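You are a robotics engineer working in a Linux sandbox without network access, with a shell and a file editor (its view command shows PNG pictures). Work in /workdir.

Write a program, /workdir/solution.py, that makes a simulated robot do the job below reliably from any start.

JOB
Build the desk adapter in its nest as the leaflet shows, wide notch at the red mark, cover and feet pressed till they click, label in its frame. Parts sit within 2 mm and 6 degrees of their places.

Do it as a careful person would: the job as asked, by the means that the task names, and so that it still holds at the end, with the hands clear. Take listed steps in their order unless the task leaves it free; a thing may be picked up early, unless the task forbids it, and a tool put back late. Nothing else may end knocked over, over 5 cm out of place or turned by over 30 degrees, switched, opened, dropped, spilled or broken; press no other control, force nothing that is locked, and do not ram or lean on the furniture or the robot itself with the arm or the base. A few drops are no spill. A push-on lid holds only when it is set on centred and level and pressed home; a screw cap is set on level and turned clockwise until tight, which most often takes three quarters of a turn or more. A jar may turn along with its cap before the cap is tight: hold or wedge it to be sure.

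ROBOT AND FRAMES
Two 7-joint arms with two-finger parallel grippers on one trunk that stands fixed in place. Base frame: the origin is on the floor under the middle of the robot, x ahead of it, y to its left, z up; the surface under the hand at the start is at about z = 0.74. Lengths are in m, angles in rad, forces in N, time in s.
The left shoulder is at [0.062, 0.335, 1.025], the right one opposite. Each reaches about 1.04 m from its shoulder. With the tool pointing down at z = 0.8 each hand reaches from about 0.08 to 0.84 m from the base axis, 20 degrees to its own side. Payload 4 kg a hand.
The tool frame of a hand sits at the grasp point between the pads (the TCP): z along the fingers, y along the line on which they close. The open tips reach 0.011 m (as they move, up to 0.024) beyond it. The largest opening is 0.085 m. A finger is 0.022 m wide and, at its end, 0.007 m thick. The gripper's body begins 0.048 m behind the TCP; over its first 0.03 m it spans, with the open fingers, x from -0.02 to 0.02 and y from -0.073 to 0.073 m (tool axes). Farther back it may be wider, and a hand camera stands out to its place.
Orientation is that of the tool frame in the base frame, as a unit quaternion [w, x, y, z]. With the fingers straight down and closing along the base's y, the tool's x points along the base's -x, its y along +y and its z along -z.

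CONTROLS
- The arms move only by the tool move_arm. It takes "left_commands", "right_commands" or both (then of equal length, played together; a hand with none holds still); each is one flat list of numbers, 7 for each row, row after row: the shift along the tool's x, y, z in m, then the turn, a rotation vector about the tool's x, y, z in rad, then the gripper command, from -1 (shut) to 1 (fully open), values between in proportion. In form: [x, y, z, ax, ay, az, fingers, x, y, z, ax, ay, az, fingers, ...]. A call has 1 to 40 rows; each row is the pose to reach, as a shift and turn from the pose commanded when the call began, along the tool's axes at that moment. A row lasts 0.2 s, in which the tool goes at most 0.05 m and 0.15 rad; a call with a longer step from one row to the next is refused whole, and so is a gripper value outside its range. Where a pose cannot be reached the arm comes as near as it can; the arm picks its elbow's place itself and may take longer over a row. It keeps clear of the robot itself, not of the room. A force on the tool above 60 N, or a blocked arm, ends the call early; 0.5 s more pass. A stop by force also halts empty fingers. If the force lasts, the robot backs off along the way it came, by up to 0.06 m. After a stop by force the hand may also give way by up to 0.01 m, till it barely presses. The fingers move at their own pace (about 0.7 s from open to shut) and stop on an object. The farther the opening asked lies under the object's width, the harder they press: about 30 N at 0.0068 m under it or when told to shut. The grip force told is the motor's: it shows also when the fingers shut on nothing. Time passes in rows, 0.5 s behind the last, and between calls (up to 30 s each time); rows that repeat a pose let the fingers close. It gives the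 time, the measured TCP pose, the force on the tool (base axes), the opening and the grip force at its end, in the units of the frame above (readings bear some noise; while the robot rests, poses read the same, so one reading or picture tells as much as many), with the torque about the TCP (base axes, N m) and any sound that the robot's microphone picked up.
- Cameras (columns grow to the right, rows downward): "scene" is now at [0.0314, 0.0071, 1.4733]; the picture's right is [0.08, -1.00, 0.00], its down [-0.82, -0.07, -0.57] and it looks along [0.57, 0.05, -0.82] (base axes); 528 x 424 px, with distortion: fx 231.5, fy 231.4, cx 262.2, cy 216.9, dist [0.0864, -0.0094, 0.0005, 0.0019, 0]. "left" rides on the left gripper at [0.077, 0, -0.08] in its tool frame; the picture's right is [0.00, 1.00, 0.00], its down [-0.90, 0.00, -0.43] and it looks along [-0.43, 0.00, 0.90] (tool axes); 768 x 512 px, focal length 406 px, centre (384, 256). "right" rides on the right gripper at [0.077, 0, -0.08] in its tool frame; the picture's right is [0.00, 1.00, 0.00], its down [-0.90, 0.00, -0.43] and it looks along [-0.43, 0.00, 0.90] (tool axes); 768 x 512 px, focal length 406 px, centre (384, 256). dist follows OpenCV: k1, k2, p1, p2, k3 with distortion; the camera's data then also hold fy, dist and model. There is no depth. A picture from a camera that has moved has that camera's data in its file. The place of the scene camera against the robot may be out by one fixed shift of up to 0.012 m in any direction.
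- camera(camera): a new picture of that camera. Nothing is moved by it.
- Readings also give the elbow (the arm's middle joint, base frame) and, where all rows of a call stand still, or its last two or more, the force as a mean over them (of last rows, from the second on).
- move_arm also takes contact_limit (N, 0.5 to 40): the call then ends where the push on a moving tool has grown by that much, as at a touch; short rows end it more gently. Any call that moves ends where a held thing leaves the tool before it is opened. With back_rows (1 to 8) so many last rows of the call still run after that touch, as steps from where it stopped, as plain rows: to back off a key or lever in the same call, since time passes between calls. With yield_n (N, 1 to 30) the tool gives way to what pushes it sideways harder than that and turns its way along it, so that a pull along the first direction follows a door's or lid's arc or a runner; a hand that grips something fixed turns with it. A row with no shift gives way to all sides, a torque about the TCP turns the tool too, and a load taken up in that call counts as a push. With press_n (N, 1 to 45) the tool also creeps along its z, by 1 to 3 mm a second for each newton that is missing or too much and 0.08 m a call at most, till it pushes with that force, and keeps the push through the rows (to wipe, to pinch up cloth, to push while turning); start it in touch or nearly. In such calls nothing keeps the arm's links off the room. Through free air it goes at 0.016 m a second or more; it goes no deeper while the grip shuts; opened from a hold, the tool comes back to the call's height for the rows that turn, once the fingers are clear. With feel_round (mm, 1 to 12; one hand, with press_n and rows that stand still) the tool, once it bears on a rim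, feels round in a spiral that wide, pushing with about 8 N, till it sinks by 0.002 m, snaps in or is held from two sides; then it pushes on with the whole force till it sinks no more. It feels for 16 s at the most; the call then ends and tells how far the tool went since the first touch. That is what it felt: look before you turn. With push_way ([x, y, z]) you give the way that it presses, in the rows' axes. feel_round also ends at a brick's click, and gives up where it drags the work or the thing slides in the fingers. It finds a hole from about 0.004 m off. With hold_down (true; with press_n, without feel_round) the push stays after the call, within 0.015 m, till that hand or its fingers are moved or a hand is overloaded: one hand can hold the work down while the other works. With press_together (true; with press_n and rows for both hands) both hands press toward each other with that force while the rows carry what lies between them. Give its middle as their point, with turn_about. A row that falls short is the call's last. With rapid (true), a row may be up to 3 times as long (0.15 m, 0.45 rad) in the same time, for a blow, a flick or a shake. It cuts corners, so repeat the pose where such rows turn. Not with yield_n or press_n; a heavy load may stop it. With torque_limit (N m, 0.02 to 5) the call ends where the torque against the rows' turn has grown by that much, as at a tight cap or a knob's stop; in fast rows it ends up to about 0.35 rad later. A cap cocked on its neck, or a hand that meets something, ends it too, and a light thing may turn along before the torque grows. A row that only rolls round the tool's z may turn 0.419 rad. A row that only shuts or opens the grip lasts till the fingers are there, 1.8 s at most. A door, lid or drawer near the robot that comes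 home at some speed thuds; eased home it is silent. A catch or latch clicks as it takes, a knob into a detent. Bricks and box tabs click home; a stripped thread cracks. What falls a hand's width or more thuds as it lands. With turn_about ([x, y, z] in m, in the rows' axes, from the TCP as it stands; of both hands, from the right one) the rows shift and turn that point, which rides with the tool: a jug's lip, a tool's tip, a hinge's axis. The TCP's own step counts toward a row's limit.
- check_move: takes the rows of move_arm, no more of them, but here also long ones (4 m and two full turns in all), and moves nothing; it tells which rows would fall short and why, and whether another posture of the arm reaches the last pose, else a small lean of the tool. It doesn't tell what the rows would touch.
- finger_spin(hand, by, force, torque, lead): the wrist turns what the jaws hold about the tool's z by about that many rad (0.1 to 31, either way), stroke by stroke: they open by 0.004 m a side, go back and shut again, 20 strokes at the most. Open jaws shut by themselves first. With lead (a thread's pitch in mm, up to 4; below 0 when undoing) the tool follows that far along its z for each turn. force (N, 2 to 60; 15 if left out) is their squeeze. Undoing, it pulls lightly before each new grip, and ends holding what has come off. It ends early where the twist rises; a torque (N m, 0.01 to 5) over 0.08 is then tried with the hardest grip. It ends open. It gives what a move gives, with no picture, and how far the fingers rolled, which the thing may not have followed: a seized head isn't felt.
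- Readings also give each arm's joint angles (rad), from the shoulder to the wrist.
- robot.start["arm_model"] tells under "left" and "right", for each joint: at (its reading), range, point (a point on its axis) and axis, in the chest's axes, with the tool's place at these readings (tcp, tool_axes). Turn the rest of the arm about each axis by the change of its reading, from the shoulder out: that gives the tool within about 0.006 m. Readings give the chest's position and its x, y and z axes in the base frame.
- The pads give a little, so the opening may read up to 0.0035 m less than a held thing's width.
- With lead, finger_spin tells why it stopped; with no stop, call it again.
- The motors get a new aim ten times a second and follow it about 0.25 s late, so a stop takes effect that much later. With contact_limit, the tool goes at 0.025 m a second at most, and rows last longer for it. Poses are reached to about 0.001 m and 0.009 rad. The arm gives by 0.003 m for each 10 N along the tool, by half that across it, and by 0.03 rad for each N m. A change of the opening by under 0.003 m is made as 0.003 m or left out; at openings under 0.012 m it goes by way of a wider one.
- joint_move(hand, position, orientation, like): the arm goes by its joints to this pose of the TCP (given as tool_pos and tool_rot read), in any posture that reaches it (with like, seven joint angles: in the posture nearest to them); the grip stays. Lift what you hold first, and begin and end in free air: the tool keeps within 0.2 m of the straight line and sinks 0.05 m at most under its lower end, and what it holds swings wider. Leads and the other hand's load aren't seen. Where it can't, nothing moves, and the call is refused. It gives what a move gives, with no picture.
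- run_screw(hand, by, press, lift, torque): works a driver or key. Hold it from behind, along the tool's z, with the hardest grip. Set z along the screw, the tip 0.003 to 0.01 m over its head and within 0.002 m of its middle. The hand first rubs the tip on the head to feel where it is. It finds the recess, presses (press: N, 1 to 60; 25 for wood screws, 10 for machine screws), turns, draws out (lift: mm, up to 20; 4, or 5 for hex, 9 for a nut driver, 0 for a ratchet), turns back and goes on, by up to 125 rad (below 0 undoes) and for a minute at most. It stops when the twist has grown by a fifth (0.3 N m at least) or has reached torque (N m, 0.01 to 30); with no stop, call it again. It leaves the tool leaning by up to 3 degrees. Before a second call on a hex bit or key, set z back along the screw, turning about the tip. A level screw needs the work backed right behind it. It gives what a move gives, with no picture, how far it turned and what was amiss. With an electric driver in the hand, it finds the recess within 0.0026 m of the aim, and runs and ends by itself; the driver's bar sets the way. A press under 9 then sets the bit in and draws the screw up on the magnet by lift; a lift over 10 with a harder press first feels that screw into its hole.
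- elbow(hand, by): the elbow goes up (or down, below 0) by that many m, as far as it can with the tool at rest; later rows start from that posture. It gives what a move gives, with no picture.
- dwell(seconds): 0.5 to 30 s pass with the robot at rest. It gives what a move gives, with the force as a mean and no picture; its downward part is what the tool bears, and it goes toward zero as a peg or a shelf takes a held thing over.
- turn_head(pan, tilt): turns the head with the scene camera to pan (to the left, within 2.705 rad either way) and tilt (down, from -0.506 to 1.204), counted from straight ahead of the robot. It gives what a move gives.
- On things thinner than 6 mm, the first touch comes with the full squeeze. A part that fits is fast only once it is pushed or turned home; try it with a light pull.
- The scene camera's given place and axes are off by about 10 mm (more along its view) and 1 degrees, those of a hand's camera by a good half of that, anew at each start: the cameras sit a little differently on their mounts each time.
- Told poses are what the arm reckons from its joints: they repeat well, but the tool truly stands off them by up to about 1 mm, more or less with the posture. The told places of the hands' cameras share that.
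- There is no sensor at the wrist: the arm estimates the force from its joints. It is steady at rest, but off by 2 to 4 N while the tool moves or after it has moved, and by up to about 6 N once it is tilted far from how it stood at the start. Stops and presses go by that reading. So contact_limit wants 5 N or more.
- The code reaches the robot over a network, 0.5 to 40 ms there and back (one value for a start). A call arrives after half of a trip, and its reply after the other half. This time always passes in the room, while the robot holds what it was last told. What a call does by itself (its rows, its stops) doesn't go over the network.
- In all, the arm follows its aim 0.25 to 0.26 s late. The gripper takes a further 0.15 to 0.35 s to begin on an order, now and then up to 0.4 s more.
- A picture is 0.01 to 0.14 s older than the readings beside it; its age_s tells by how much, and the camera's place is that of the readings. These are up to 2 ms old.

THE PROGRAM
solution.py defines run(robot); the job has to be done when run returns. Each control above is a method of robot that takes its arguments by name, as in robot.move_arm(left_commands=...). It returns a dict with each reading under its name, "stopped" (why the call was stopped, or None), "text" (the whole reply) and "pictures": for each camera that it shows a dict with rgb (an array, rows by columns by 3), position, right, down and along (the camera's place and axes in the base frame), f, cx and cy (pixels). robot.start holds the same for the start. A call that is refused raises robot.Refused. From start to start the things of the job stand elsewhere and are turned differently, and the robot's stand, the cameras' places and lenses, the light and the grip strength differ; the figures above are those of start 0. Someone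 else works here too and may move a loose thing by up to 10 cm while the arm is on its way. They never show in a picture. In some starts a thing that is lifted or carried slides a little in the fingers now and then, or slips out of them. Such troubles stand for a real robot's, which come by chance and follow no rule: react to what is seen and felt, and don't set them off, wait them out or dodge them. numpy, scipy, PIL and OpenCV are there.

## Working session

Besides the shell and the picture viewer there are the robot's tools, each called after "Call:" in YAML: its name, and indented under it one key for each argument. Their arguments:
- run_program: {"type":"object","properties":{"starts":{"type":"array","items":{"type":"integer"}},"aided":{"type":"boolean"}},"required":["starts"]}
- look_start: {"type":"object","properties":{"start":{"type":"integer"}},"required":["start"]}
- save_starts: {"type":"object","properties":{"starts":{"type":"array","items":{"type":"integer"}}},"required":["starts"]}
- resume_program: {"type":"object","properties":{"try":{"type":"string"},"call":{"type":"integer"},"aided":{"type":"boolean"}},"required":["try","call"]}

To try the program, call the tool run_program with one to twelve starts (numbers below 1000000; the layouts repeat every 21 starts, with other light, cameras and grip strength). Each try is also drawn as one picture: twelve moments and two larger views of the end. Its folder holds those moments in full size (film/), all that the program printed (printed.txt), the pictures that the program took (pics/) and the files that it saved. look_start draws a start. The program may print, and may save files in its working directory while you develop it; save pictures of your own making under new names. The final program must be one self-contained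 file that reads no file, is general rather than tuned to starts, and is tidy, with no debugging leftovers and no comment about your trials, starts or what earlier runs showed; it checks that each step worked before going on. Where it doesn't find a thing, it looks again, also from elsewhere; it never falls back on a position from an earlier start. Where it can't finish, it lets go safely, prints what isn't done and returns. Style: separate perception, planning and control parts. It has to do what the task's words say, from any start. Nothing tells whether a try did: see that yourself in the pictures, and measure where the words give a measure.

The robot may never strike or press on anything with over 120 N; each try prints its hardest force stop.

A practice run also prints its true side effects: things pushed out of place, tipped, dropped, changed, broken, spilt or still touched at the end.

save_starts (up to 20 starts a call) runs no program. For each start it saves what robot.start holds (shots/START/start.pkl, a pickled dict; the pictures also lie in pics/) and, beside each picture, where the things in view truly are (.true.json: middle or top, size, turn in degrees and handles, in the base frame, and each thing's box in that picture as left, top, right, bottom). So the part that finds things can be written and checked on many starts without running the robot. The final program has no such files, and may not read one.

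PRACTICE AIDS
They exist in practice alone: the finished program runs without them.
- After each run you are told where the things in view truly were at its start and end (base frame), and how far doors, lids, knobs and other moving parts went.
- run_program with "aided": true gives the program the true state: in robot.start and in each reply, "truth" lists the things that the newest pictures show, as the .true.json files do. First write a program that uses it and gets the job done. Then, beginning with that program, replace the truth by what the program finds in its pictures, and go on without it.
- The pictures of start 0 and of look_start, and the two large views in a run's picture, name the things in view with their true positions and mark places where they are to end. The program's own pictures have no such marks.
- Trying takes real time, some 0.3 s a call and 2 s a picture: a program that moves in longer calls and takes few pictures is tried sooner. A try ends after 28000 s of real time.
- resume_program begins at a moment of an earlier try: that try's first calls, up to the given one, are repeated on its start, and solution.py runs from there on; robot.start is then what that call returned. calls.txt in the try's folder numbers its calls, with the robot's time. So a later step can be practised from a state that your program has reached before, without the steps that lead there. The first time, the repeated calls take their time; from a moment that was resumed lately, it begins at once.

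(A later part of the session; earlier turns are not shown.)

```bash
cd /workdir/dev; cat src/20_vision.py src/21_find.py
```

```text
# ====================================================================================== Perception


class Picture:
    """One picture of a hand camera, with the poses of tool and camera in the base frame."""

    def __init__(self, data, tool, mount, width):
        self.rgb, self.tool, self.pose = data['rgb'], tool, tool @ mount
        self.f, self.centre = data['f'], np.array([data['cx'], data['cy']]) - 0.5
        self.size = np.array(self.rgb.shape[1::-1])
        self.smooth = cv2.GaussianBlur(self.rgb.astype(np.float32), (0, 0), 0.7)
        self.fingers = finger_shape(round(width, 4))
        self.grains, self.likenesses = {}, {}

    @property
    def eye(self):
        return self.pose[:3, 3]

    def project(self, points):
        q = (points - self.eye) @ self.pose[:3, :3]
        return q[..., :2] / np.maximum(q[..., 2:], 1e-3) * self.f + self.centre

    def inside(self, uv, margin=4):
        return ((uv > margin) & (uv < self.size - 1 - margin)).all(-1)

    def in_sight(self, points, others=()):
        """Which points are in the picture, and hidden by none of the `others`: (shape, pose, margin)."""
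        free = self.inside(self.project(points))
        for shape, T, margin in others:
            back = inv(T)
            free[free] = ~shape.hides(carry(back, points[free]), carry(back, self.eye), margin)
        return free

    @cached_property
    def colours(self):
        """Lightness, redness and blueness of each pixel, balanced on the green mat."""
        some = self.smooth[::5, ::5].reshape(-1, 3)
        green = some[(some[:, 1] > 1.2 * some[:, 0]) & (some[:, 1] > 0.98 * some[:, 2]) & (some[:, 1] > 40)]
        mat = np.median(green, 0) if len(green) > 100 else np.array([83, 126, 110])
        r, g, b = cv2.split(np.log((self.smooth + 10) / (mat + 10)).astype(np.float32))
        return g, r - g - 0.375, b - g - 0.14

    @cached_property
    def open_view(self):
        """1 where the hand's own fingers leave the view free."""
        free = np.ones(self.rgb.shape[:2], np.float32)
        for low, high in self.fingers.boxes:
            corners = np.array(list(itertools.product(*zip(low - 0.7 * MM, high + 0.7 * MM))))
            cv2.fillConvexPoly(free, cv2.convexHull(self.project(carry(self.tool, corners)).astype(np.int32)), 0)
        return free

    @cached_property
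    def glare(self):
        light, red, _ = self.colours
        return np.float32((light > 0.3) & (red > -0.1)) * 0.5

    def likeness(self, tint):
        """From 0 to 1, how well each pixel has this tint."""
        if tint not in self.likenesses:
            outside = [np.maximum(low - value, value - high) / fade
                       for value, (low, high), fade in zip(self.colours, TINTS[tint], (0.2, 0.07, 0.06))]
            self.likenesses[tint] = np.clip(1 - np.maximum.reduce(outside), 0, 1) * self.open_view
        return self.likenesses[tint]

    def look_up(self, image, points):
        """The image's values at a table of points in the room."""
        uv = self.project(points).astype(np.float32)
        return cv2.remap(image, uv[..., 0], uv[..., 1], cv2.INTER_LINEAR)

    def edges(self, shape, T, others=()):
        """Indices, points, pixels and image normals of the shape's edges in sight."""
        local, free = shape.seen_from(carry(inv(T), self.eye))
        index = np.flatnonzero(free)
        if shape is not self.fingers:
            others = [(self.fingers, self.tool, 0.6 * MM), *others]
        index = index[self.in_sight(carry(T, local[index]), others)]
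        points = carry(T, local[index])
        uv = self.project(points)
        along = self.project(points + shape.tangent[index] @ T[:3, :3].T * 1e-4) - uv
        clear = norm(along, axis=1) > 0.03
        return index[clear], points[clear], uv[clear], unit(along[clear])[:, ::-1] * [1, -1]

    def grain(self, blur):
        """Edge directions as doubled angles, weighted by trust and spread by `blur` pixels."""
        if blur not in self.grains:
            gx, gy = (cv2.Sobel(self.smooth, cv2.CV_32F, a, 1 - a) / 8 for a in (1, 0))
            xx, yy, xy = (gx * gx).sum(2), (gy * gy).sum(2), (gx * gy).sum(2)
            strength = np.sqrt(xx + yy)
            ridge = np.clip(strength / (cv2.dilate(strength, np.ones((3, 3), np.uint8)) + 1e-6) * 3 - 2, 0, 1)
            directions = np.dstack([xx - yy, 2 * xy]) * (trust(strength) * ridge / (xx + yy + 1e-6))[..., None]
            self.grains[blur] = cv2.GaussianBlur(directions.astype(np.float32), (0, 0), blur) * (1.5 * blur)
        return self.grains[blur]

    def agreement(self, shape, T, shifts, blur, others=(), most=160):
        """How well the shape's edges meet the picture's, for each of these shifts from T."""
        _, points, _, normal = self.edges(shape, T, others)
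        if len(points) < 8:
            return np.zeros(len(shifts))
        pick = np.linspace(0, len(points) - 1, min(most, len(points))).astype(int)
        nx, ny = normal[pick].T
        found = self.look_up(self.grain(blur), points[pick] + shifts[:, None])
        return np.minimum(found[..., 0] * (nx * nx - ny * ny) + found[..., 1] * (2 * nx * ny), 0.8).mean(1)

    def find_edges(self, uv, normal, reach):
        """The four clearest colour steps across each edge point: their offsets and strengths."""
        if not len(uv):
            return np.zeros((0, 4)), np.zeros((0, 4))
        steps = np.arange(-np.ceil(reach) - 1, np.ceil(reach) + 1.25, 0.5)
        line, along = uv[:, None] + steps[:, None] * normal[:, None], (normal[:, ::-1] * [1, -1])[:, None]
        colour = sum(cv2.remap(self.smooth, (line + k * along).astype(np.float32), None, cv2.INTER_CUBIC,
                               borderMode=cv2.BORDER_REPLICATE) for k in (-1.3, 0, 1.3)) / 3
        contrast = norm(colour[:, 2:] - colour[:, :-2], axis=2)
        left, mid, right = contrast[:, :-2], contrast[:, 1:-1], contrast[:, 2:]
        offset = steps[2:-2] + 0.25 * (left - right) / np.minimum(left - 2 * mid + right, -1e-6)
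        peaks = mid * ((mid >= left) & (mid > right))
        best = np.argsort(-peaks, axis=1)[:, :4]
        strength = np.take_along_axis(peaks, best, 1)
        return np.take_along_axis(offset, best, 1) * (strength > 0), strength

    def tint_shares(self, shape, T, others=()):
        """For each of the shape's colour spots in sight, how well the picture has its tint. Glare counts half."""
        points = carry(T, shape.spots)
        free = shape.shown_spots(T, self.eye) & self.in_sight(points, [(self.fingers, self.tool, MM), *others])
        return np.array([max(self.look_up(image, point[None, None])[0, 0] for image in (self.likeness(tint), self.glare))
                         for point, tint in zip(points[free], shape.tints[free])])

    def bare_share(self, shape, T, others=()):
        """How much of the bench just round the shape shows the mat or its yellow line."""
        corners = carry(T, shape.corners)
        margin = 2 * MM + 4 * norm(T[:3, 3] - self.eye) / self.f
        (x, y), size, angle = cv2.minAreaRect(np.float32(corners[:, :2]))
        ring = carry(flat(x, y, corners[:, 2].min(), angle * DEG), RIM * [*np.array(size) / 2 + margin, 0])
        ring = ring[self.in_sight(ring, [(shape, T, margin / 2), (self.fingers, self.tool, MM), *others])][None]
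        if ring.shape[1] < 3:
            return 0.5
        return np.maximum(*(self.look_up(self.likeness(tint), ring) for tint in ('mat', 'yellow'))).mean()


RIM = np.array([(x, y, 0) for x, y in grid((1, 1 / 3), (1, 1 / 3)) if max(abs(x), abs(y)) > 0.9])


def trust(strength):
    """Weight of an edge: none in the grain, full from a clear step on."""
    return np.clip((strength - 2.0) / 14.0, 0, 1)


def settle(A, offsets, strength, reach, stiffness, pull, finest=0.8):
    """The linear step that lays the edge points on colour steps, drawing the net ever tighter."""
    step, merit = np.zeros(A.shape[1]), trust(strength)
    for width in np.geomspace(max(reach * 0.7, finest), max(reach * 0.2, finest), 10):
        share = merit * np.exp(-0.5 * ((offsets - (A @ step)[:, None]) / width) ** 2)
        total = share.sum(1)
        aim = (share * offsets).sum(1) / (total + 1e-9)
        weight = np.minimum(total, 1) / (0.8 * width) ** 2
        H = A.T @ (A * weight[:, None]) + stiffness
        step = np.linalg.solve(H, A.T @ (weight * aim) + pull)
    return step, H, share.max(1)


class Fit:
    """A shape's pose as the pictures show it; `match` is the share of its edges that were found.

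    `slack` tells how far it may stray from `expected` in shifts and turns about the axes of `pivot`.
    """

    def __init__(self, shape, T, pictures, slack, reaches=(5, 2), others=(), pivot=None, expected=None):
        stiffness = np.diag(1.0 / np.asarray(slack, float) ** 2)
        pivot = frame(T[:3, 3]) if pivot is None else pivot
        expected = T if expected is None else expected
        self.T, self.match, self.spread = T, 0.0, np.asarray(slack, float)
        self.shares, self.tags = np.zeros(0), np.zeros(0)
        for reach in reaches:
            rows = [self.measure(shape, picture, reach, others, pivot) for picture in pictures]
            A, offsets, strength, index = (np.concatenate(part) for part in zip(*rows))
            if len(A) < 8:
                self.match = 0.0
                return
            pull = -stiffness @ step_between(pivot, self.T @ inv(expected) @ pivot)
            step, H, self.shares = settle(A, offsets, strength, reach, stiffness, pull)
            self.T = stepped(pivot, step) @ inv(pivot) @ self.T
            self.match, self.spread, self.tags = self.shares.mean(), np.sqrt(np.diag(np.linalg.inv(H))), shape.tag[index]

    def measure(self, shape, picture, reach, others, pivot):
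        index, points, uv, normal = picture.edges(shape, self.T, others)
        q = (points - picture.eye) @ picture.pose[:3, :3]
        push = np.c_[normal, -(normal * q[:, :2]).sum(1) / q[:, 2]] * (picture.f / q[:, 2:])
        push = push @ picture.pose[:3, :3].T @ pivot[:3, :3]
        return np.c_[push, np.cross(carry(inv(pivot), points), push)], *picture.find_edges(uv, normal, reach), index


def camera_mount(picture):
    """Where the camera truly sits on the tool, from where it sees the fingers; None if it can't tell."""
    shifts = grid(*[(0.021, 0.0015)] * 3) @ picture.tool[:3, :3].T
    start = frame(shifts[picture.agreement(picture.fingers, picture.tool, shifts, 3.0, most=100).argmax()])
    fit = Fit(picture.fingers, start @ picture.tool, [picture], [0.008] * 3 + [0.012] * 3, (10, 5, 3, 2))
    return inv(fit.T) @ picture.pose if fit.match > 0.6 else None
BENCH = np.array([(0.22, -0.56), (0.92, 0.60)])  # the stretch that is searched
ON_BENCH = (6 * MM, 6 * MM, 0.2 * MM, 0.001, 0.001, 0.1)


@dataclass(eq=False)
class Thing:
    """A thing as last seen. `margin` is how much better this way round fitted than any other."""
    kind: Kind
    T: np.ndarray
    score: float = 1.0
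    margin: float = 1.0
    built: bool = False
    fallen: bool = False

    @property
    def middle(self):
        return carry(self.T, self.kind.shape.bounds.mean(0))


@lru_cache(16)
def solid_points(kind):
    """The outermost points of a thing, in its own frame."""
    shape = kind.shape
    if kind.alike == 0:
        return shape.point[shape.radius == 0]
    return np.array([corner for box in shape.boxes for corner in itertools.product(*box.T)])


def resting(kind, level, tumble=(0, 0)):
    """The pose of a thing that lies this way up at this level, with its middle over the origin."""
    R = turn(EX * tumble[0] * DEG + EY * tumble[1] * DEG)
    return frame((*-(R @ [0, 0, kind.shape.bounds[1, 2] / 2])[:2], level - (solid_points(kind) @ R[2]).min()), R)


def bench_cells(cell, height):
    xs, ys = (np.arange(low, high, cell) for low, high in BENCH.T)
    return np.stack(np.broadcast_arrays(xs[:, None], ys, height), -1)


def patches(picture, tint, half, height, most):
    """Middles of the patches of this tint that have about this size, if they lie at this height."""
    cell = min(half) / 2.5
    cells = bench_cells(cell, height)
    view = picture.look_up(picture.likeness(tint), cells)
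    wide = 2 * int(2 * max(half) / cell) + 3
    score = cv2.GaussianBlur(view, (0, 0), 1.5) - 0.8 * cv2.blur(view, (wide, wide))
    peaks = np.argwhere((score >= cv2.dilate(score, np.ones((7, 7), np.uint8))) & (score > 0.15))
    return [cells[i, j] for i, j in sorted(peaks, key=lambda p: -score[tuple(p)])[:most]]


def by_colour(picture, kind, rest, half, near):
    """The pose near this point in which the thing covers its tint and no more, and how well it does."""
    shape, cell = kind.shape, min(half) / 4
    heights = carry(rest, shape.corners)[:, 2]
    rims = [RIM * [half[0] + 1.5 * cell + MM, half[1] + 1.5 * cell + MM, 0] + EZ * z for z in (heights.min(), heights.max())]
    span = max(half) - min(half) + 3 * cell
    places = (grid((span, cell), (span, cell), (0, 1)) + [*near[:2], 0])[:, None]
    like, best = picture.likeness(kind.tint), (-1.0, None)
    count = 1 if kind.alike == 0 and abs(rest[2, 2]) > 0.99 else int(np.pi * max(half) / cell)
    for yaw in np.arange(count) * np.pi / count:
        shown = shape.shown_spots(flat(*near[:2], 0, yaw) @ rest, picture.eye) & (shape.tints == kind.tint)
        if shown.sum() < 3:
            continue
        inner = places + carry(flat(0, 0, 0, yaw) @ rest, shape.spots[shown])
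        seen = np.maximum(picture.look_up(picture.open_view, inner).sum(1), 0.7 * shown.sum())
        spilt = np.minimum(*(picture.look_up(like, places + carry(flat(0, 0, 0, yaw), rim)) for rim in rims)).mean(1)
        scores = picture.look_up(like, inner).sum(1) / seen - 1.5 * spilt
        if scores.max() > best[0]:
            best = scores.max(), flat(*places[scores.argmax(), 0], yaw) @ rest
    return best


def turned(T, yaw, about):
    """T turned about the upright through a point."""
    return flat(*about, yaw) @ frame(-np.asarray(about)) @ T


def by_edges(picture, shape, T, span, swivel, slack=ON_BENCH, others=()):
    """Fits a shape that stands within `span` m and `swivel` rad of T."""
    middle = carry(T, shape.bounds.mean(0))
    pixel = norm(middle - picture.eye) / picture.f
    blur = 1.5 if span < 8 * pixel else 3.0
    step = blur * pixel
    shifts = grid((span, step), (span, step), (0, 1))
    best = -1.0, T
    for yaw in grid((swivel, max(1.5 * step / norm(shape.bounds[1, :2]), swivel / 4, 1e-3)))[:, 0]:
        guess = turned(T, yaw, middle)
        scores = picture.agreement(shape, guess, shifts, blur, others)
        if scores.max() > best[0]:
            best = scores.max(), frame(shifts[scores.argmax()]) @ guess
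    return Fit(shape, best[1], [picture], slack, (1.5 * blur + 1, 2), others)


def judge(picture, kind, T, span, swivel, others=()):
    """The thing fitted near T, scored by its edges and colours."""
    fit = by_edges(picture, kind.shape, T, span, swivel, others=others)
    shares = picture.tint_shares(kind.shape, fit.T, others)
    seen = picture.in_sight(carry(fit.T, kind.shape.corners), [(picture.fingers, picture.tool, 0), *others]).mean()
    ends = fit.shares[fit.tags == END]
    match = 0.7 * fit.match + 0.3 * ends.mean() if len(ends) > 10 else fit.match
    return Thing(kind, fit.T, max((match + shares.mean()) / 2, match - 0.2) * min(1, seen + 0.4) if len(shares) > 3 else 0.0)


def readings(picture, kind, T, span, others=()):
    """The thing fitted near T in each of the ways round that are easily taken for one another."""
    upright, middle = tilt_of(T) < 0.3, carry(T, EZ * kind.shape.bounds[1, 2] / 2)
    if kind.alike == 0 and abs(T[2, 2]) > 0.95:
        return [judge(picture, kind, T, span, 0, others)]
    ways = 12 if kind.tumbles else 4 if max(kind.face[:2]) < 1.3 * min(kind.face[:2]) else 2
    return [judge(picture, kind, turned(T, 2 * np.pi * k / ways, middle), span, 0.2, others)
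            for k in range(ways // kind.alike if upright else ways)]


def find(picture, kind, level, tumbles=((0, 0),), most=4, others=(), on_mat=True):
    """The things of this kind that the picture shows standing at this level, best first."""
    things = []
    for tumble in tumbles:
        rest = resting(kind, level, tumble)
        corners = carry(rest, kind.shape.corners)
        *half, height = kind.face if tumble == (0, 0) else (*corners.max(0)[:2], corners[:, 2].max() - level)
        for near in patches(picture, kind.tint, half, level + height, 3 * most):
            cover, T = by_colour(picture, kind, rest, half, near)
            if cover > 0.3 and (not on_mat or picture.bare_share(kind.shape, T, others) > 0.5):
                things += readings(picture, kind, T, min(half) / 3 + 2 * MM, others)
    return best_of(things)


def best_of(things):
    """Keeps the best reading of each thing, with its lead over the best reading that differs from it."""
    kept = []
    for thing in sorted(things, key=lambda t: -t.score):
        rival = next((k for k in kept if norm((k.middle - thing.middle)[:2]) < 1.5 * min(k.kind.face[:2])), None)
        if rival is None:
            kept.append(thing)
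        elif twist_between(thing.kind, rival.T, thing.T) > 0.5:
            rival.margin = min(rival.margin, rival.score - thing.score)
    return kept


def twist_between(kind, A, B):
    """The angle between two poses, but for turns that leave the thing the same."""
    D = inv(A) @ B
    return np.hypot(tilt_of(D), wrap(yaw_of(D), 2 * np.pi / kind.alike) if kind.alike else 0)
```

```bash
cd /workdir/dev; cat src/22_bench.py src/23_close.py
```

```text
LEAST_SCORE = 0.55
LEAFLET_LEAN = 30 * DEG
BIG_THINGS_FIRST = ((NEST,), (FEEDER,), (SHELL, COVER), (CHANNEL, BOARD), (PAD,), (CAN,), (INLET, BLOCK, FOOT))


def seen_from_above(pictures, tints, cells):
    """For each cell, how well any picture shows one of these tints there."""
    return np.max([p.look_up(p.likeness(tint), cells) for p in pictures for tint in tints], 0)


def find_leaflet(pictures, level):
    """The leaflet as solids: it stands where the longest white edge meets the mat."""
    cells = bench_cells(2 * MM, level + 4 * MM)
    mat, white = (seen_from_above(pictures, tints, cells) > 0.5 for tints in (['mat'], ['white', 'beige']))
    edge = cells[2:-3][mat[:-5] & white[5:]]
    best = np.zeros((0, 3)), None
    for yaw in grid((0.4, 0.01))[:, 0] if len(edge) else ():
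        local = edge @ turn(EZ * yaw)
        counts, bins = np.histogram(local[:, 0], np.arange(0, 1.2, 4 * MM))
        line = local[abs(local[:, 0] - bins[counts.argmax()] - 2 * MM) < 5 * MM]
        best = max(best, (line, yaw), key=lambda pair: len(pair[0]))
    line, yaw = best
    if len(line) < 200:
        return []
    left, right = np.percentile(line[:, 1], [2, 98])
    T, half = flat(0, 0, level, yaw) @ frame((line[:, 0].mean(), (left + right) / 2, 0)), (right - left) / 2 / MM + 15
    return [(box_shape('white', 5, half, 320), T @ frame(R=turn(EY * LEAFLET_LEAN))),
            (box_shape('white', 100, half, 12), T @ frame(EX * 0.1))]


def find_trays(pictures, level):
    """The pink holders as solids. One that is larger than the pad's is taken to carry tall parts."""
    cells = bench_cells(2 * MM, level + 6 * MM)
    pink = np.uint8(seen_from_above(pictures, ['pink'], cells) > 0.5)
    trays = []
    for outline in cv2.findContours(pink, cv2.RETR_EXTERNAL, cv2.CHAIN_APPROX_SIMPLE)[0]:
        if cv2.contourArea(outline) > 600:
            (x, y), size, angle = cv2.minAreaRect(np.float32(cells[outline[:, 0, 1], outline[:, 0, 0], :2]))
            shape = box_shape('pink', *(np.array(size) / 2 / MM + 2), 45 if max(size) > 0.16 else 11)
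            trays.append((shape, flat(x, y, level, angle * DEG)))
    return trays


class Bench:
    """What stands where, as last seen."""

    def __init__(self):
        self.level, self.things, self.fixtures, self.mistaken = 0.74, [], [], []
        self.cells = bench_cells(5 * MM, self.level)
        self.bare = np.zeros(self.cells.shape[:2])

    def loose(self, kind):
        return [thing for thing in self.things if thing.kind is kind and not thing.built]

    def the(self, kind):
        return next((thing for thing in self.things if thing.kind is kind), None)

    def missing(self, kind):
        return kind.count - sum(thing.kind is kind for thing in self.things)

    def solids(self, *but):
        offered = [(LABEL.shape, feeder.T @ LABEL_ON_FEEDER) for feeder in self.loose(FEEDER) if self.missing(LABEL)]
        return [(thing.kind.shape, thing.T) for thing in self.things if thing not in but] + offered + self.fixtures

    def screens(self, *but):
        """The things as they may hide others."""
        return [(thing.kind.shape, thing.T, 0.5 * MM) for thing in self.things if thing not in but]

    def carries(self, thing):
        """Whether the thing lies on the bench itself."""
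        return carry(thing.T, solid_points(thing.kind))[:, 2].min() < self.level + 4 * MM

    def clearest(self, eyes, thing):
        """Of these eye points, those from which the least of the thing is hidden."""
        points = carry(thing.T, thing.kind.shape.corners)
        hidden = [np.any([shape.hides(carry(inv(T), points), carry(inv(T), eye)) for shape, T in self.solids(thing)], 0).sum()
                  for eye in eyes]
        return [eye for eye, count in zip(eyes, hidden) if count <= min(hidden) + 1]

    def place_for(self, step, near=None):
        """Where the part of this step belongs; of its equal poses there, the one nearest to a given pose."""
        place = self.the(step.base).T @ frame(step.place)
        if near is None:
            return place
        twist = yaw_of(inv(place) @ near)
        return place @ flat(0, 0, 0, twist - wrap(twist, 2 * np.pi / step.kind.alike) if step.kind.alike else twist)

    def is_free(self, thing):
        """Whether the thing stands apart from all that is known, and from what was mistaken for it before."""
        point = np.r_[thing.middle, min(thing.kind.face[:2]) / 2][None]
        refuted = any(t.kind is thing.kind and norm(t.middle - thing.middle) < 0.012 for t in self.mistaken)
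        return not refuted and clearance(point, self.solids(), rough=True) > 0

    def check(self, thing, pictures):
        """The thing as fitted anew in the nearest picture that shows it, scored by all that do; None if none does."""
        others, points = self.screens(thing), carry(thing.T, thing.kind.shape.corners)
        showing = [p for p in pictures if p.in_sight(points, [(p.fingers, p.tool, MM), *others]).mean() > 0.7]
        showing.sort(key=lambda p: norm(p.eye - thing.middle))
        seen = [judge(p, thing.kind, thing.T, 4 * MM, 0, others) for p in showing[:3]]
        if not seen:
            return None
        score = np.mean([each.score for each in seen])
        return Thing(thing.kind, next(each.T for each in seen if each.score >= score - 0.1), score, thing.margin)

    def forget_moved(self, pictures):
        """Drops the loose things that these pictures don't show in their places."""
        for thing in [t for t in self.things if not t.built and t.kind is not NEST]:
            seen = self.check(thing, pictures)
            if seen and seen.score < LEAST_SCORE - 0.12:
                self.things.remove(thing)
            elif seen and gap_between(seen.T, thing.T)[0] > 2 * MM:
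                thing.T = seen.T

    def seek(self, pictures, tumbled=False):
        """Adds the missing things that these pictures show."""
        for kinds in BIG_THINGS_FIRST:
            found = []
            for kind in filter(self.missing, kinds):
                ways = [(0, 0), *(kind.tumbles if tumbled else ())]
                for level in {kind.stand, 0.0} if tumbled else {kind.stand}:
                    found += best_of([thing for p in pictures for thing in
                                      find(p, kind, self.level + level, ways, 2 + kind.count, self.screens(), not level)
                                      if thing.score > LEAST_SCORE - 0.1 and self.is_free(thing)])
            for thing in sorted(filter(None, (self.check(thing, pictures) for thing in found)), key=lambda t: -t.score):
                if thing.score > LEAST_SCORE and self.missing(thing.kind) and self.is_free(thing):
                    thing.fallen = tumbled
                    self.things.append(thing)

    def update(self, pictures):
        self.forget_moved(pictures)
        self.seek(pictures)

    def map_out(self, pictures):
        """Takes in pictures that cover the bench."""
        self.fixtures = find_leaflet(pictures, self.level) + find_trays(pictures, self.level)
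        self.bare = seen_from_above(pictures, ['mat'], self.cells)
        self.update(pictures)
FREELY = (2 * MM, 2 * MM, 2 * MM, 0.05, 0.05, 0.05)


def levelled(T):
    return flat(*T[:3, 3], yaw_of(T))


def sight_nest(bench, picture, earlier=()):
    """Fits the nest anew and carries along all that is built, so that the arm's own errors drop out."""
    nest = bench.the(NEST)
    fit = by_edges(picture, NEST.shape, levelled(nest.T), 3 * MM, 0, (MM, MM, MM, 0.002, 0.002, 0.005), bench.screens(nest))
    if fit.match < 0.5:
        return False
    change = fit.T @ inv(nest.T)
    for thing in bench.things:
        if thing.built or thing is nest:
            thing.T = change @ thing.T
    for other in earlier:
        other.pose, other.tool = change @ other.pose, change @ other.tool
    return True


def sight_cover(bench, picture):
    """Fits anew the nest and, as it has some play there, the cover."""
    sight_nest(bench, picture)
    cover = bench.the(COVER)
    others = [(shape, T, 1.5 * MM) for shape, T, _ in bench.screens(cover)]
    fit = Fit(COVER.shape, cover.T, [picture], (MM, MM, 0.05 * MM, 1e-4, 1e-4, 0.01), (3, 2), others)
    if fit.match > 0.5:
        cover.T = fit.T


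class Load:
    """A thing between the fingers: its pose in the tool frame, and where its edges lie in the picture.

    One picture tells little along its line of sight, so the pose stands until those edges have moved.
    """

    def __init__(self, thing, width, pose):
        self.thing, self.width, self.pose, self.marks = thing, width, pose, None

    def first_sight(self, picture, others):
        self.take(self.fit(picture, others, picture.tool @ self.pose, 1.5 * MM, 0.3 * MM, 0.004), picture, others)

    def fit(self, picture, others, T, across, along, swivel):
        """A fit that lets the thing slide and swivel along the pads."""
        kind, expected = self.thing.kind, picture.tool @ self.pose
        pivot = frame(carry(expected, EZ * kind.hold[0]), picture.tool[:3, :3])
        return Fit(kind.shape, T, [picture], (across, 0.2 * MM, along, 0.002, swivel, 0.002), (6, 3, 2), others, pivot, expected)

    def take(self, fit, picture, others):
        self.pose, self.thing.T = inv(picture.tool) @ fit.T, fit.T
        _, _, uv, normal = picture.edges(self.thing.kind.shape, fit.T, others)
        offsets, strength = picture.find_edges(uv, normal, 1.5)
        clear = (abs(normal[:, 1]) > 0.7) & (trust(strength[:, 0]) > 0.3)
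        self.marks = (uv + offsets[:, :1] * normal)[clear], normal[clear]

    def marks_kept(self, picture):
        offsets, strength = picture.find_edges(*self.marks, 2)
        return ((trust(strength) > 0.1) & (abs(offsets) < 0.9)).any(1).mean() if len(offsets) else 0.0

    def sight(self, picture, others):
        """Follows the thing if it has slid."""
        if self.marks_kept(picture) > 0.45:
            return
        kind, axes, before = self.thing.kind, picture.tool[:3, :3], picture.tool @ self.pose
        pivot = frame(carry(before, EZ * kind.hold[0]), axes)
        shifts = grid((0.012, 0.001), (0, 1), (0.014, 0.002))
        fits = [self.fit(picture, others, before, 0.2 * MM, MM, 0.008)]
        for angle in grid((0.6, 0.1))[:, 0]:
            guess = pivot @ frame(R=turn(EY * angle)) @ inv(pivot) @ before
            scores = picture.agreement(kind.shape, guess, shifts @ axes.T, 2.0, others) - norm(shifts * [20, 0, 6], axis=1)
            fits.append(self.fit(picture, others, frame(axes @ shifts[scores.argmax()]) @ guess, 0.7 * MM, 4 * MM, 0.06))
        best = max(fits, key=lambda fit: fit.match - gap_between(before, fit.T) @ np.array([6, 0.5]) + 0.05 * (fit is fits[0]))
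        if best.match > 0.45:
            self.take(best, picture, others)

    def rests_at(self, picture, height):
        """Takes in that the thing is known to rest at this height, which fixes it along the line of sight."""
        T = picture.tool @ self.pose
        ray = T[:3, 3] - picture.eye
        self.thing.T = frame(ray * np.clip(height - T[2, 3], -2 * MM, 2 * MM) / ray[2]) @ T
        self.pose = inv(picture.tool) @ self.thing.T


def examine(bench, thing, pictures):
    """From near by: the thing's exact place, which way up it is, and which way round."""
    kind, others, picture = thing.kind, bench.screens(thing), pictures[-1]
    options = readings(picture, kind, thing.T, 5 * MM, others)
    if (kind.alike == 0 or thing.fallen) and bench.carries(thing):
        for tumble in ((0, 0), *kind.tumbles):
            T = flat(*thing.middle[:2], 0, yaw_of(thing.T)) @ resting(kind, bench.level, tumble)
            options += readings(picture, kind, T, 7 * MM, others)
    options = sorted(options, key=lambda option: -option.score)[:8]
    for option in options:
        option.score = np.mean([option.score, *(judge(p, kind, option.T, 2 * MM, 0, others).score for p in pictures[:-1])])
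    return best_of(options)[0]


def sight_label(picture, T, span, others):
    """The label near T, where it can have slid and turned only in its own plane; None if the picture doesn't show it."""
    shifts, fits = grid((span, 0.7 * MM), (span, 0.7 * MM), (0, 1)) @ T[:3, :3].T, []
    for yaw in grid((0.5, 0.05))[:, 0]:
        guess = T @ flat(0, 0, 0, yaw)
        guess = frame(shifts[picture.agreement(LABEL.shape, guess, shifts, 2.0, others).argmax()]) @ guess
        fit = Fit(LABEL.shape, guess, [picture], (3 * MM, 3 * MM, 0.02 * MM, 0.002, 0.002, 0.1), (4, 2), others, guess)
        shares = picture.tint_shares(LABEL.shape, fit.T, others)
        fits.append((fit.match + (shares.mean() if len(shares) > 5 else 0), fit.T))
    score, T = max(fits, key=lambda pair: pair[0])
    return T if score > 1.2 else None


def sight_leaning(picture, T, edge, others):
    """The label near T as it rests on one edge, which lies near the frame `edge`; None if the picture doesn't show it."""
    fits = [Fit(LABEL.shape, frame(edge[:3, :3] @ shift) @ T, [picture], (3 * MM, 3 * MM, 0.01 * MM, 0.001, 0.1, 0.1),
                (5, 3, 2), others, edge) for shift in grid((2 * MM, 2 * MM), (2 * MM, 2 * MM), (0, 1))]
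    best = max(fits, key=lambda fit: fit.match)
    return best.T if best.match > 0.6 else None


def notch_evidence(picture, T):
    """Over 0 if the nearer end of the cover at T has the notch that it should have, under 0 if it has the other."""
    end, xs = np.sign(carry(inv(T), picture.eye)[1]), np.arange(-14, 14.1, 0.25)
    wall = np.stack(np.broadcast_arrays(xs, 62 * end, np.linspace(1, 3.3, 5)[:, None]), -1) * MM
    colours = picture.look_up(picture.smooth, carry(T, wall)).mean(0)
    steps = norm(colours[4:] - colours[:-4], axis=1)
    wide, narrow = (sum(steps[abs(xs[2:-2] - k * half) < 0.9].max() for k in (1, -1)) for half in NOTCHES)
    return end * np.log((wide + 4) / (narrow + 4))


def proud(shape, T, place):
    """How far the highest corner of a thing stands over where it belongs."""
    return (carry(T, shape.corners) - carry(place, shape.corners))[:, 2].max()


def sits_right(kind, T, place):
    """Whether a part at T is as near to its place as the job asks."""
    off = carry(T, kind.shape.bounds.mean(0)) - carry(place, kind.shape.bounds.mean(0))
    return norm(off[:2]) < 1.8 * MM and proud(kind.shape, T, place) < 2.5 * MM and twist_between(kind, T, place) < 5 * DEG


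def inspect(bench, thing, step, pictures):
    """Whether the pictures show the part sitting in its place, and the fit that they bear out best."""
    shape, others = thing.kind.shape, bench.screens(thing)
    place = bench.place_for(step, near=thing.T)
    seated = Fit(shape, place, pictures, (MM, MM, 0.1 * MM + step.snap / 4, 0.001, 0.001, 0.03), (6, 3, 2), others)
    free = max((Fit(shape, T, pictures, FREELY, (8, 5, 3, 2), others) for T in (seated.T, thing.T)), key=lambda fit: fit.match)
    best = free if free.match > seated.match + 0.12 / len(pictures) else seated
    shares = np.concatenate([picture.tint_shares(shape, best.T, others) for picture in pictures])
    shown = len(shares) > 3 and best.match > 0.5 and best.match + shares.mean() > 1.1
    return shown and sits_right(thing.kind, best.T, bench.place_for(step, near=best.T)), best


def search_near(bench, kind, point, pictures):
    """A thing that fell near this point and may lie on others, in any pose; None if the pictures don't show it."""
    others, things = bench.screens(), []
    for level in bench.level + np.arange(0.01, 0.06, 0.01):
        for rough in find(pictures[0], kind, level, ((0, 0), *kind.tumbles), 1, on_mat=False):
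            if norm((rough.middle - point)[:2]) < 0.1:
                fit = Fit(kind.shape, rough.T, pictures, [5 * MM] * 3 + [0.2] * 3, (12, 8, 5, 3, 2), others, frame(rough.middle))
                shares = [picture.tint_shares(kind.shape, fit.T, others) for picture in pictures]
                things.append(Thing(kind, fit.T, (fit.match + min(s.mean() if len(s) else 0 for s in shares)) / 2, fallen=True))
    best = max(things, key=lambda thing: thing.score, default=None)
    return best if best and best.score > LEAST_SCORE + 0.05 else None
```

```bash
cd /workdir/dev; cat src/40_linkage.py src/41_grips.py
```

```text
# ======================================================================================== Planning


class Linkage:
    """What an arm can reach with its elbow up, and ways between poses that keep its wrist in range."""

    def __init__(self, start, side):
        model = start['arm_model'][side]
        joints = np.array(model['point'])
        self.shoulder = np.array(start['chest position']) + [*joints[0, :2], joints[1, 2]]
        self.upper, self.fore = norm(joints[3] - joints[1]), norm(joints[5] - joints[3])
        self.hand, self.sense = norm(model['tcp'] - joints[5]), -np.sign(model['axis'][0][2])

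    def forearm(self, point, along):
        """Distance from shoulder to wrist, and the forearm's axes, for a tool at `point`."""
        way = point - self.hand * along - self.shoulder
        d = norm(way)
        at_wrist = np.arccos(np.clip((d * d + self.fore ** 2 - self.upper ** 2) / (2 * d * self.fore), -1, 1))
        slope = at_wrist - np.arcsin(way[2] / d)
        return d, hand_axes(np.arctan2(way[1], way[0]), np.pi / 2 - slope)

    def posture(self, T):
        """Stretch of the arm, bend of the wrist, the tool's whole roll, and the last joint's part of it."""
        stretch, axes = self.forearm(T[:3, 3], T[:3, 2])
        local = axes.T @ T[:3, :3]
        bend, roll = tilt_of(local), yaw_of(local)
        sideways = wrap(np.arctan2(-local[1, 2], -local[0, 2]), np.pi if local[0, 2] > 0.3 else 2 * np.pi)
        if abs(sideways) > np.pi / 2 and bend < 1.0:
            sideways = wrap(sideways, np.pi)
        return stretch, bend, roll, roll - sideways * min(1.0, bend / 0.8)

    def elbow(self, T):
        return T[:3, 3] - self.hand * T[:3, 2] - self.fore * self.forearm(T[:3, 3], T[:3, 2])[1][:, 2]

    def angles(self, T):
        """The joint angles for T with the elbow up."""
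        stretch, bend, roll, last = self.posture(T)
        axes, elbow = self.forearm(T[:3, 3], T[:3, 2])[1], self.elbow(T) - self.shoulder
        rise = np.arccos(np.clip(elbow[2] / self.upper, -1, 1))
        fold = np.arccos(np.clip(unit(elbow) @ axes[:, 2], -1, 1))
        heading = np.arctan2(axes[0, 1], -axes[1, 1])
        if T[:3, 2] @ axes[:, 0] > 0 and abs(roll - last) < np.pi / 2:
            bend = -bend
        return [float(a) for a in (-self.sense * heading, rise, 0, fold, self.sense * (roll - last), bend, self.sense * last)]

    def strain(self, T):
        """0 for an easy pose, 1 at the edge of the arm's range, infinite beyond it."""
        stretch, bend, roll, last = self.posture(T)
        full = self.upper + self.fore
        worst = max((stretch - 0.93 * full) / (0.06 * full), (0.32 - stretch) / 0.055, (bend - 1.7) / 0.27,
                    (max(abs(roll), abs(last)) - 2.55) / 0.4, 0.0)
        return worst if worst <= 1 else np.inf

    def within(self, T):
        """T, drawn toward the shoulder or pushed off it as far as it takes to be in reach."""
        way = T[:3, 3] - self.hand * T[:3, 2] - self.shoulder
        wanted = np.clip(norm(way), 0.27, 0.985 * (self.upper + self.fore))
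        shift = np.sqrt(max(wanted ** 2 - way[2] ** 2, 0)) - norm(way[:2])
        return frame(unit(way * [1, 1, 0]) * shift) @ T

    def sweep(self, A, B, roll=None, count=24):
        """Poses along the straight line from A to B; `roll` tells which way round the wrist now stands."""
        first, last = self.posture(A)[2], self.posture(B)[2]
        if roll is not None:
            first = roll + wrap(first - roll)
        if gap_between(A, B)[1] < 0.3 and abs(first + wrap(last - first)) < 3.4:
            return [blend(A, B, s) for s in np.linspace(0, 1, count)]
        tip, poses = swing(A[:3, 2], B[:3, 2]), []
        for s in np.linspace(0, 1, count):
            point, along = A[:3, 3] + s * (B[:3, 3] - A[:3, 3]), turn(tip * s) @ A[:3, 2]
            axes = self.forearm(point, along)[1]
            poses.append(frame(point, turn(swing(axes[:, 2], along)) @ axes @ turn(EZ * (first + s * (last - first)))))
        return poses
HOVER = 0.05  # height over a grip from which the hand looks and comes down
LEANS = np.array([0, 8, -8, 15, -15, 22, -22, 30, -30, 38, -38]) * DEG


@dataclass(eq=False)
class Move:
    """One carry of a thing by one hand."""
    side: str
    thing: Thing
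    start: np.ndarray  # the thing's pose, as that one of its equal poses to which the grip applies
    grip: np.ndarray  # the tool's pose in the frame of the held thing
    width: float
    opening: float
    goal: np.ndarray
    final: bool = True

    @property
    def take(self):
        return self.start @ self.grip


@dataclass(eq=False)
class Rake:
    """A pull that brings a thing nearer: the tool's poses at its beginning and at its end."""
    side: str
    thing: Thing
    begin: np.ndarray
    end: np.ndarray
    opening: float = 0.025


@dataclass(eq=False)
class Pinch:
    """How the label is carried: by which hand, watched by which, and the tool's pose in the label's frame."""
    side: str
    watcher: str
    grip: np.ndarray
    edge: float  # the sign of the label's x at the edge that is held
    opening: float = 0.016

    @property
    def far(self):
        """The middle of the edge that isn't held, in the label's frame."""
        return frame(-self.edge * LABEL.face[0] * EX)

    def slanted(self, place):
        """The label with its far edge on its place, and the held edge high enough for the lower finger."""
        return place @ self.far @ frame(R=turn(-self.edge * 22 * DEG * EY)) @ inv(self.far)

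    def watcher_axes(self, T):
        return hand_axes(yaw_of(T) + np.pi * (self.edge < 0), 25 * DEG)

    def watching(self, T):
        """The watcher's tool pose with its camera straight over a label at T, leaning away from the other hand."""
        R = self.watcher_axes(T)
        return frame(T[:3, 3] + 0.18 * EZ - R @ MOUNT[:3, 3], R)


def fingertip_on(point, R):
    """The tool pose with the axes R in which the shut finger tips, whose corners are round, stand on this point."""
    corner = -5.8 * MM * np.sign(round(R[2, 0], 2)) * R[:, 0] + (tip_beyond(0) - 5.1 * MM) * R[:, 2]
    return frame(point - corner + 5.1 * MM * EZ, R)


def equal_poses(kind, T):
    """The poses that can't be told from T. A round thing that lies has only two with its x level."""
    if kind.alike == 0 and abs(T[2, 2]) < 0.95:
        T = T @ flat(0, 0, 0, np.arctan2(-T[2, 0], T[2, 1]))
    count = kind.alike or (16 if abs(T[2, 2]) >= 0.95 else 2)
    return [T @ flat(0, 0, 0, 2 * np.pi * k / count) for k in range(count)]


def pad_drop(R, width):
    """How far the pads reach under the middle of their ends when the tool has these axes."""
    across, along = abs(R[2, 0]), abs(R[2, 2])
    return 5.8 * MM * across + 5.1 * MM * (np.hypot(across, along) - along) + (width / 2 + 7 * MM) * abs(R[2, 1])


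SEATS = grid((0.007, 0.001), (0.006, 0.00025)) + [0, 0.006]  # across the pads, and behind their ends


def seat_grip(kind, R, width, start, goal):
    """The deepest grip with the tool's axes R that keeps the pads off what is under the thing at both ends.

    Returns it in the thing's frame, with how well it holds, and how far over the goal it has to let go.
    """
    centre, spare = EZ * kind.hold[0], []
    for T in (start, goal):
        axes = T[:3, :3] @ R
        if tilt_of(T) < 0.3:
            room = kind.hold[0] - kind.hold[1]
        else:
            room = centre @ T[2, :3] - (solid_points(kind) @ T[2, :3]).min() - 0.7 * MM
        spare.append(room - pad_drop(axes, width) + SEATS @ axes[2, [0, 2]])
    drop = np.maximum(0, -spare[1])
    fits = (spare[0] >= 0) & (drop <= (5 * MM if tilt_of(goal) > 0.3 else 0))
    merit = np.where(fits, SEATS[:, 1] - 0.6 * abs(SEATS[:, 0]) - 0.8 * drop, -np.inf)
    across, depth = SEATS[merit.argmax()]
    return frame(centre + across * R[:, 0] + (depth - tip_beyond(width) - MM) * R[:, 2], R), merit.max(), drop[merit.argmax()]


class Planner:
    """Chooses hands, grips, views and ways among the things on the bench."""

    def __init__(self, bench, linkages):
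        self.bench, self.linkages = bench, linkages

    def room(self, T, width, *but):
        balls = balls_at(T, hand_balls(round(width, 3)))
        return min(clearance(balls, self.bench.solids(*but)), (balls[:, 2] - balls[:, 3]).min() - self.bench.level + MM)

    def effort(self, side, T):
        """How hard it is for this arm to come down to the tool pose T."""
        linkage = self.linkages[side]
        if T[2, 2] > -0.4:
            return np.inf
        return max(linkage.strain(T), linkage.strain(raised(T, 0.03))) ** 2 + (tilt_of(-T) / (35 * DEG)) ** 2

    def options(self, thing, goals, axes):
        """Hands and grips that reach both the thing and one of the goals, whatever may be in the way."""
        kind, starts = thing.kind, equal_poses(thing.kind, thing.T)
        whole = LEANS if tilt_of(thing.T) + tilt_of(goals[0]) < 0.3 else np.arange(-180, 180, 10) * DEG
        for side, axis, back, lean in itertools.product(self.linkages, axes, (0, np.pi)[:1 + (kind.alike == 1)], whole):
            R = hand_axes(np.pi / 2 * (1 - axis) + back, lean)
            rough = frame(EZ * kind.hold[0] - 0.018 * R[:, 2], R)
            ends = [(self.effort(side, P @ rough), P) for P in goals if (P @ rough)[2, 2] < -0.4]
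            ends = sorted((end for end in ends if end[0] < np.inf), key=lambda end: end[0])
            for T in starts if ends else ():
                cost = self.effort(side, T @ rough)
                if cost < np.inf:
                    yield cost + ends[0][0], side, axis, R, T, ends

    def carry_to(self, thing, goals, axes):
        """The best move of the thing to one of the goals, and its cost; None if there is none."""
        kind, best = thing.kind, (np.inf, None)
        options = sorted(self.options(thing, goals, axes), key=lambda option: option[0])
        for shallower, (cost, side, axis, R, T, ends) in itertools.product((0, 1.3 * MM, 2.6 * MM), options):
            cost += shallower / MM
            if cost >= best[0]:
                continue
            width = kind.widths[axis]
            grip, merit, drop = seat_grip(kind, R, width, T, ends[0][1])
            grip = backed(grip, shallower)
            if merit == -np.inf:
                continue
            room, opening = max((min(self.room(T @ grip, opening, thing), 4 * MM) + opening / 4, opening)
                                for opening in (width + 0.016, width + 0.011, width + 0.006))
            room = min(room - opening / 4, self.room(T @ grip, width, thing))
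            if room < 0.5 * MM:
                continue
            cost += (4 * MM - room) / (2 * MM) + 2 * (room < 1.2 * MM) + (width + 0.016 - opening) / 0.01
            cost += max(0, 3 * MM - merit) / (3 * MM)
            for effort, P in ((effort, raised(P, drop)) for effort, P in ends):
                if cost + effort - ends[0][0] < best[0] and self.room(P @ grip, width + 0.005, thing) > 0:
                    best = cost + effort - ends[0][0], Move(side, thing, T, grip, width, opening, P)
        return best

    def rake(self, thing):
        """A way to hook the fingers in or behind a thing and to draw it nearer; None if there is none."""
        side, linkage = min(self.linkages.items(), key=lambda item: norm(item[1].shoulder - thing.middle))
        bearing = np.arctan2(*(thing.middle - linkage.shoulder)[1::-1])
        body = balls_at(thing.T, shape_balls(thing.kind.shape))
        for length, aside in itertools.product((0.09, 0.06, 0.035), np.array([0, 15, -15, 30, -30]) * DEG):
            out = turn(EZ * (bearing + aside)) @ EX
            if min(clearance(body - [*out * s, 0], self.bench.solids(thing)) for s in np.linspace(0, length, 6)) < 4 * MM:
                continue
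            for beyond, lean in itertools.product(np.arange(0, 0.1, 0.005), np.array([22, 30, 38, 46]) * DEG):
                R = hand_axes(bearing + aside, lean)
                tip = np.r_[(thing.middle + beyond * out)[:2], self.bench.level + 6 * MM + pad_drop(R, Rake.opening)]
                begin = frame(tip - (tip_beyond(Rake.opening) + MM) * R[:, 2], R)
                end = frame(-out * length) @ begin
                if self.effort(side, begin) < 2.2 and self.room(end, Rake.opening, thing) > 3 * MM and \
                        min(self.room(raised(begin, height), Rake.opening) for height in (0, 0.01, 0.02)) > 2 * MM:
                    return Rake(side, thing, begin, end)
        return None

    def pressing(self, point):
        """The hand and the tool pose that best set the shut finger tips on a point."""
        poses = [fingertip_on(point, hand_axes(heading, lean)) for heading in np.arange(4) * np.pi / 2 for lean in LEANS]
        return min(itertools.product(self.linkages, poses), key=lambda pair: self.effort(*pair))

    def pinch(self, label, place):
        """How one hand, held level, takes the label by a long edge while the other watches; None if it can't."""
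        best = np.inf, None
        for side, angle, y in itertools.product(self.linkages, np.array([0, 10, 20, 30]) * DEG, mm(-18, -21)):
            other = next(name for name in self.linkages if name != side)
            edge = np.sign((self.linkages[side].shoulder - self.linkages[other].shoulder) @ label.T[:3, 0])
            along = np.array([-edge * np.cos(angle), np.sin(angle), 0])
            R = np.stack([np.cross(edge * EZ, along), edge * EZ, along], 1)
            pinch = Pinch(side, other, frame([edge * 10 * MM, y, 0.7 * MM] - tip_beyond(0) * along, R), edge)
            take, give = label.T @ pinch.grip, pinch.slanted(place) @ pinch.grip
            room = min(self.room(backed(take, back), pinch.opening, label, self.bench.the(FEEDER)) for back in (0, 0.02, 0.04))
            cost = sum(self.linkages[side].strain(T) for T in (take, backed(take, 0.04), give, backed(give, 0.04)))
            cost += sum(self.linkages[other].strain(pinch.watching(T)) for T in (label.T, place))
            cost += angle + (y < -20 * MM) / 2 + max(0, 1 - room / (8 * MM))
            cost += abs(self.linkages[side].angles(take)[4] - self.linkages[side].angles(give)[4]) ** 2
            if room > 3 * MM and self.room(take, pinch.opening, label) > MM and self.room(give, 0, label) > 0:
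                best = min(best, (cost, pinch), key=lambda pair: pair[0])
        return best[1]

    def can_reach(self, side, T, width, thing):
        """Whether the hand that holds this thing can go to T."""
        return self.effort(side, T) < np.inf and self.room(T, width, thing) > -0.5 * MM

    def free_spots(self, thing):
        """Bare places on the bench, well away from all else, nearest to the middle between the arms first."""
        bench, reach = self.bench, norm(thing.kind.shape.bounds[1, :2]) + 0.025
        left = norm((bench.cells - thing.middle)[..., :2], axis=-1) < reach
        gaps = cv2.distanceTransform(np.uint8((bench.bare > 0.5) | left), cv2.DIST_L2, 3) * 5 * MM
        middle = np.mean([linkage.shoulder for linkage in self.linkages.values()], 0) + 0.4 * EX
        spots = []
        for cell in sorted(bench.cells[gaps > reach], key=lambda cell: norm(cell - middle)):
            if all(norm(cell - spot) > 0.06 for spot in spots) and \
                    clearance(np.r_[cell, reach][None], bench.solids(thing)) > 0 and len(spots) < 5:
                spots.append(cell)
        return spots

    def relay(self, thing, step, tumble):
        """The best move that lays the thing down this way up on a free spot, and its cost."""
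        kind, place = thing.kind, self.bench.place_for(step)
        rests = [flat(*spot[:2], 0, yaw_of(place) + k * np.pi / 4) @ resting(kind, self.bench.level, tumble)
                 for spot in self.free_spots(thing) for k in range(8)]
        if tumble == (0, 0) and kind.alike:
            rests = [T for T in rests if self.may_go_on(thing, T, step)]
        cost, move = self.carry_to(thing, rests, np.flatnonzero(kind.widths)) if rests else (np.inf, None)
        return cost, move and replace(move, final=False)

    def may_go_on(self, thing, T, step):
        """Whether the thing, laid down at T, could then be set in its place with ease."""
        before, thing.T = thing.T, T
        cost = self.carry_to(thing, equal_poses(thing.kind, self.bench.place_for(step)), [step.jaws])[0]
        thing.T = before
        return cost < 2

    def next_move(self, thing, step):
        """The move that sets the thing in its place, or else one that rights it in part or brings it nearer."""
        cost, move = self.carry_to(thing, equal_poses(thing.kind, self.bench.place_for(step)), [step.jaws])
        if cost < 4:
            return move
        for tumble in sorted([(0, 0), *thing.kind.tumbles], key=norm):
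            if norm(tumble) < tilt_of(thing.T) / DEG + 20:
                extra, relay = self.relay(thing, step, tumble)
                if extra < cost - 3:
                    return relay
        return move or (self.rake(thing) if self.bench.carries(thing) else None)

    def put_aside(self, side, load):
        """Where the held thing can be stood on the bench as it is now held; None if nowhere."""
        thing = load.thing
        rests = [flat(*spot[:2], height, k * np.pi / 4) @ resting(thing.kind, self.bench.level)
                 for height in (0, 3 * MM, 6 * MM) for spot in self.free_spots(thing) for k in range(8)]
        rests = [T for T in rests if self.can_reach(side, T @ inv(load.pose), load.width, thing)]
        return min(rests, key=lambda T: self.effort(side, T @ inv(load.pose)) + 300 * T[2, 3], default=None)

    def rest_pose(self, side):
        """Where a hand waits, out of the other's way."""
        shoulder = self.linkages[side].shoulder
        return frame(shoulder + [0.32, 0.12 * np.sign(shoulder[1]), -0.03], hand_axes(0))

    def view(self, point, eyes, arms, width=WIDEST):
        """The arm and the tool pose that best show the point from one of these eye points."""
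        options = []
        for eye, heading, lean in itertools.product(eyes, np.arange(12) * 30 * DEG, np.array([-25, -10, 10, 25]) * DEG):
            R = hand_axes(heading, lean)
            T = frame(eye - R @ MOUNT[:3, 3], R)
            right, down, along = unit(carry(inv(T @ MOUNT), point))
            if abs(right) < 0.3 and -0.3 < down < 0.15 and along > 0:
                options += [(arm.linkage.strain(T) ** 2 + abs(arm.linkage.posture(T)[2] - arm.roll) / 3 + abs(lean)
                             + np.hypot(right, down) + rank, arm, T) for rank, arm in enumerate(arms)]
        for cost, arm, T in sorted(options, key=lambda option: option[0]):
            if cost < np.inf and self.room(T, width) > 12 * MM:
                return arm, T
        return None, None

    def way(self, arm, T, load=None):
        """Poses that lead up, across and down to T, as low as is safe."""
        linkage, balls = arm.linkage, hand_balls(round(max(arm.opening, arm.width), 3))
        if load:
            balls = np.r_[balls, balls_at(load.pose, shape_balls(load.thing.kind.shape))]
        solids, ends = self.bench.solids(load and load.thing), (arm.aim, T)
        for height in min(end[2, 3] for end in ends) + np.arange(0, 0.3, 0.015):
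            high = [linkage.within(raised(end, max(0.0, height - end[2, 3]))) for end in ends]
            across = [linkage.within(pose) for pose in linkage.sweep(*high, arm.roll)]
            if all(clearance(there, solids, rough=True) > 10 * MM and (there[:, 2] - there[:, 3]).min() > self.bench.level + 0.028
                   for there in (balls_at(pose, balls) for pose in across)):
                break
        return [*across, T]
```

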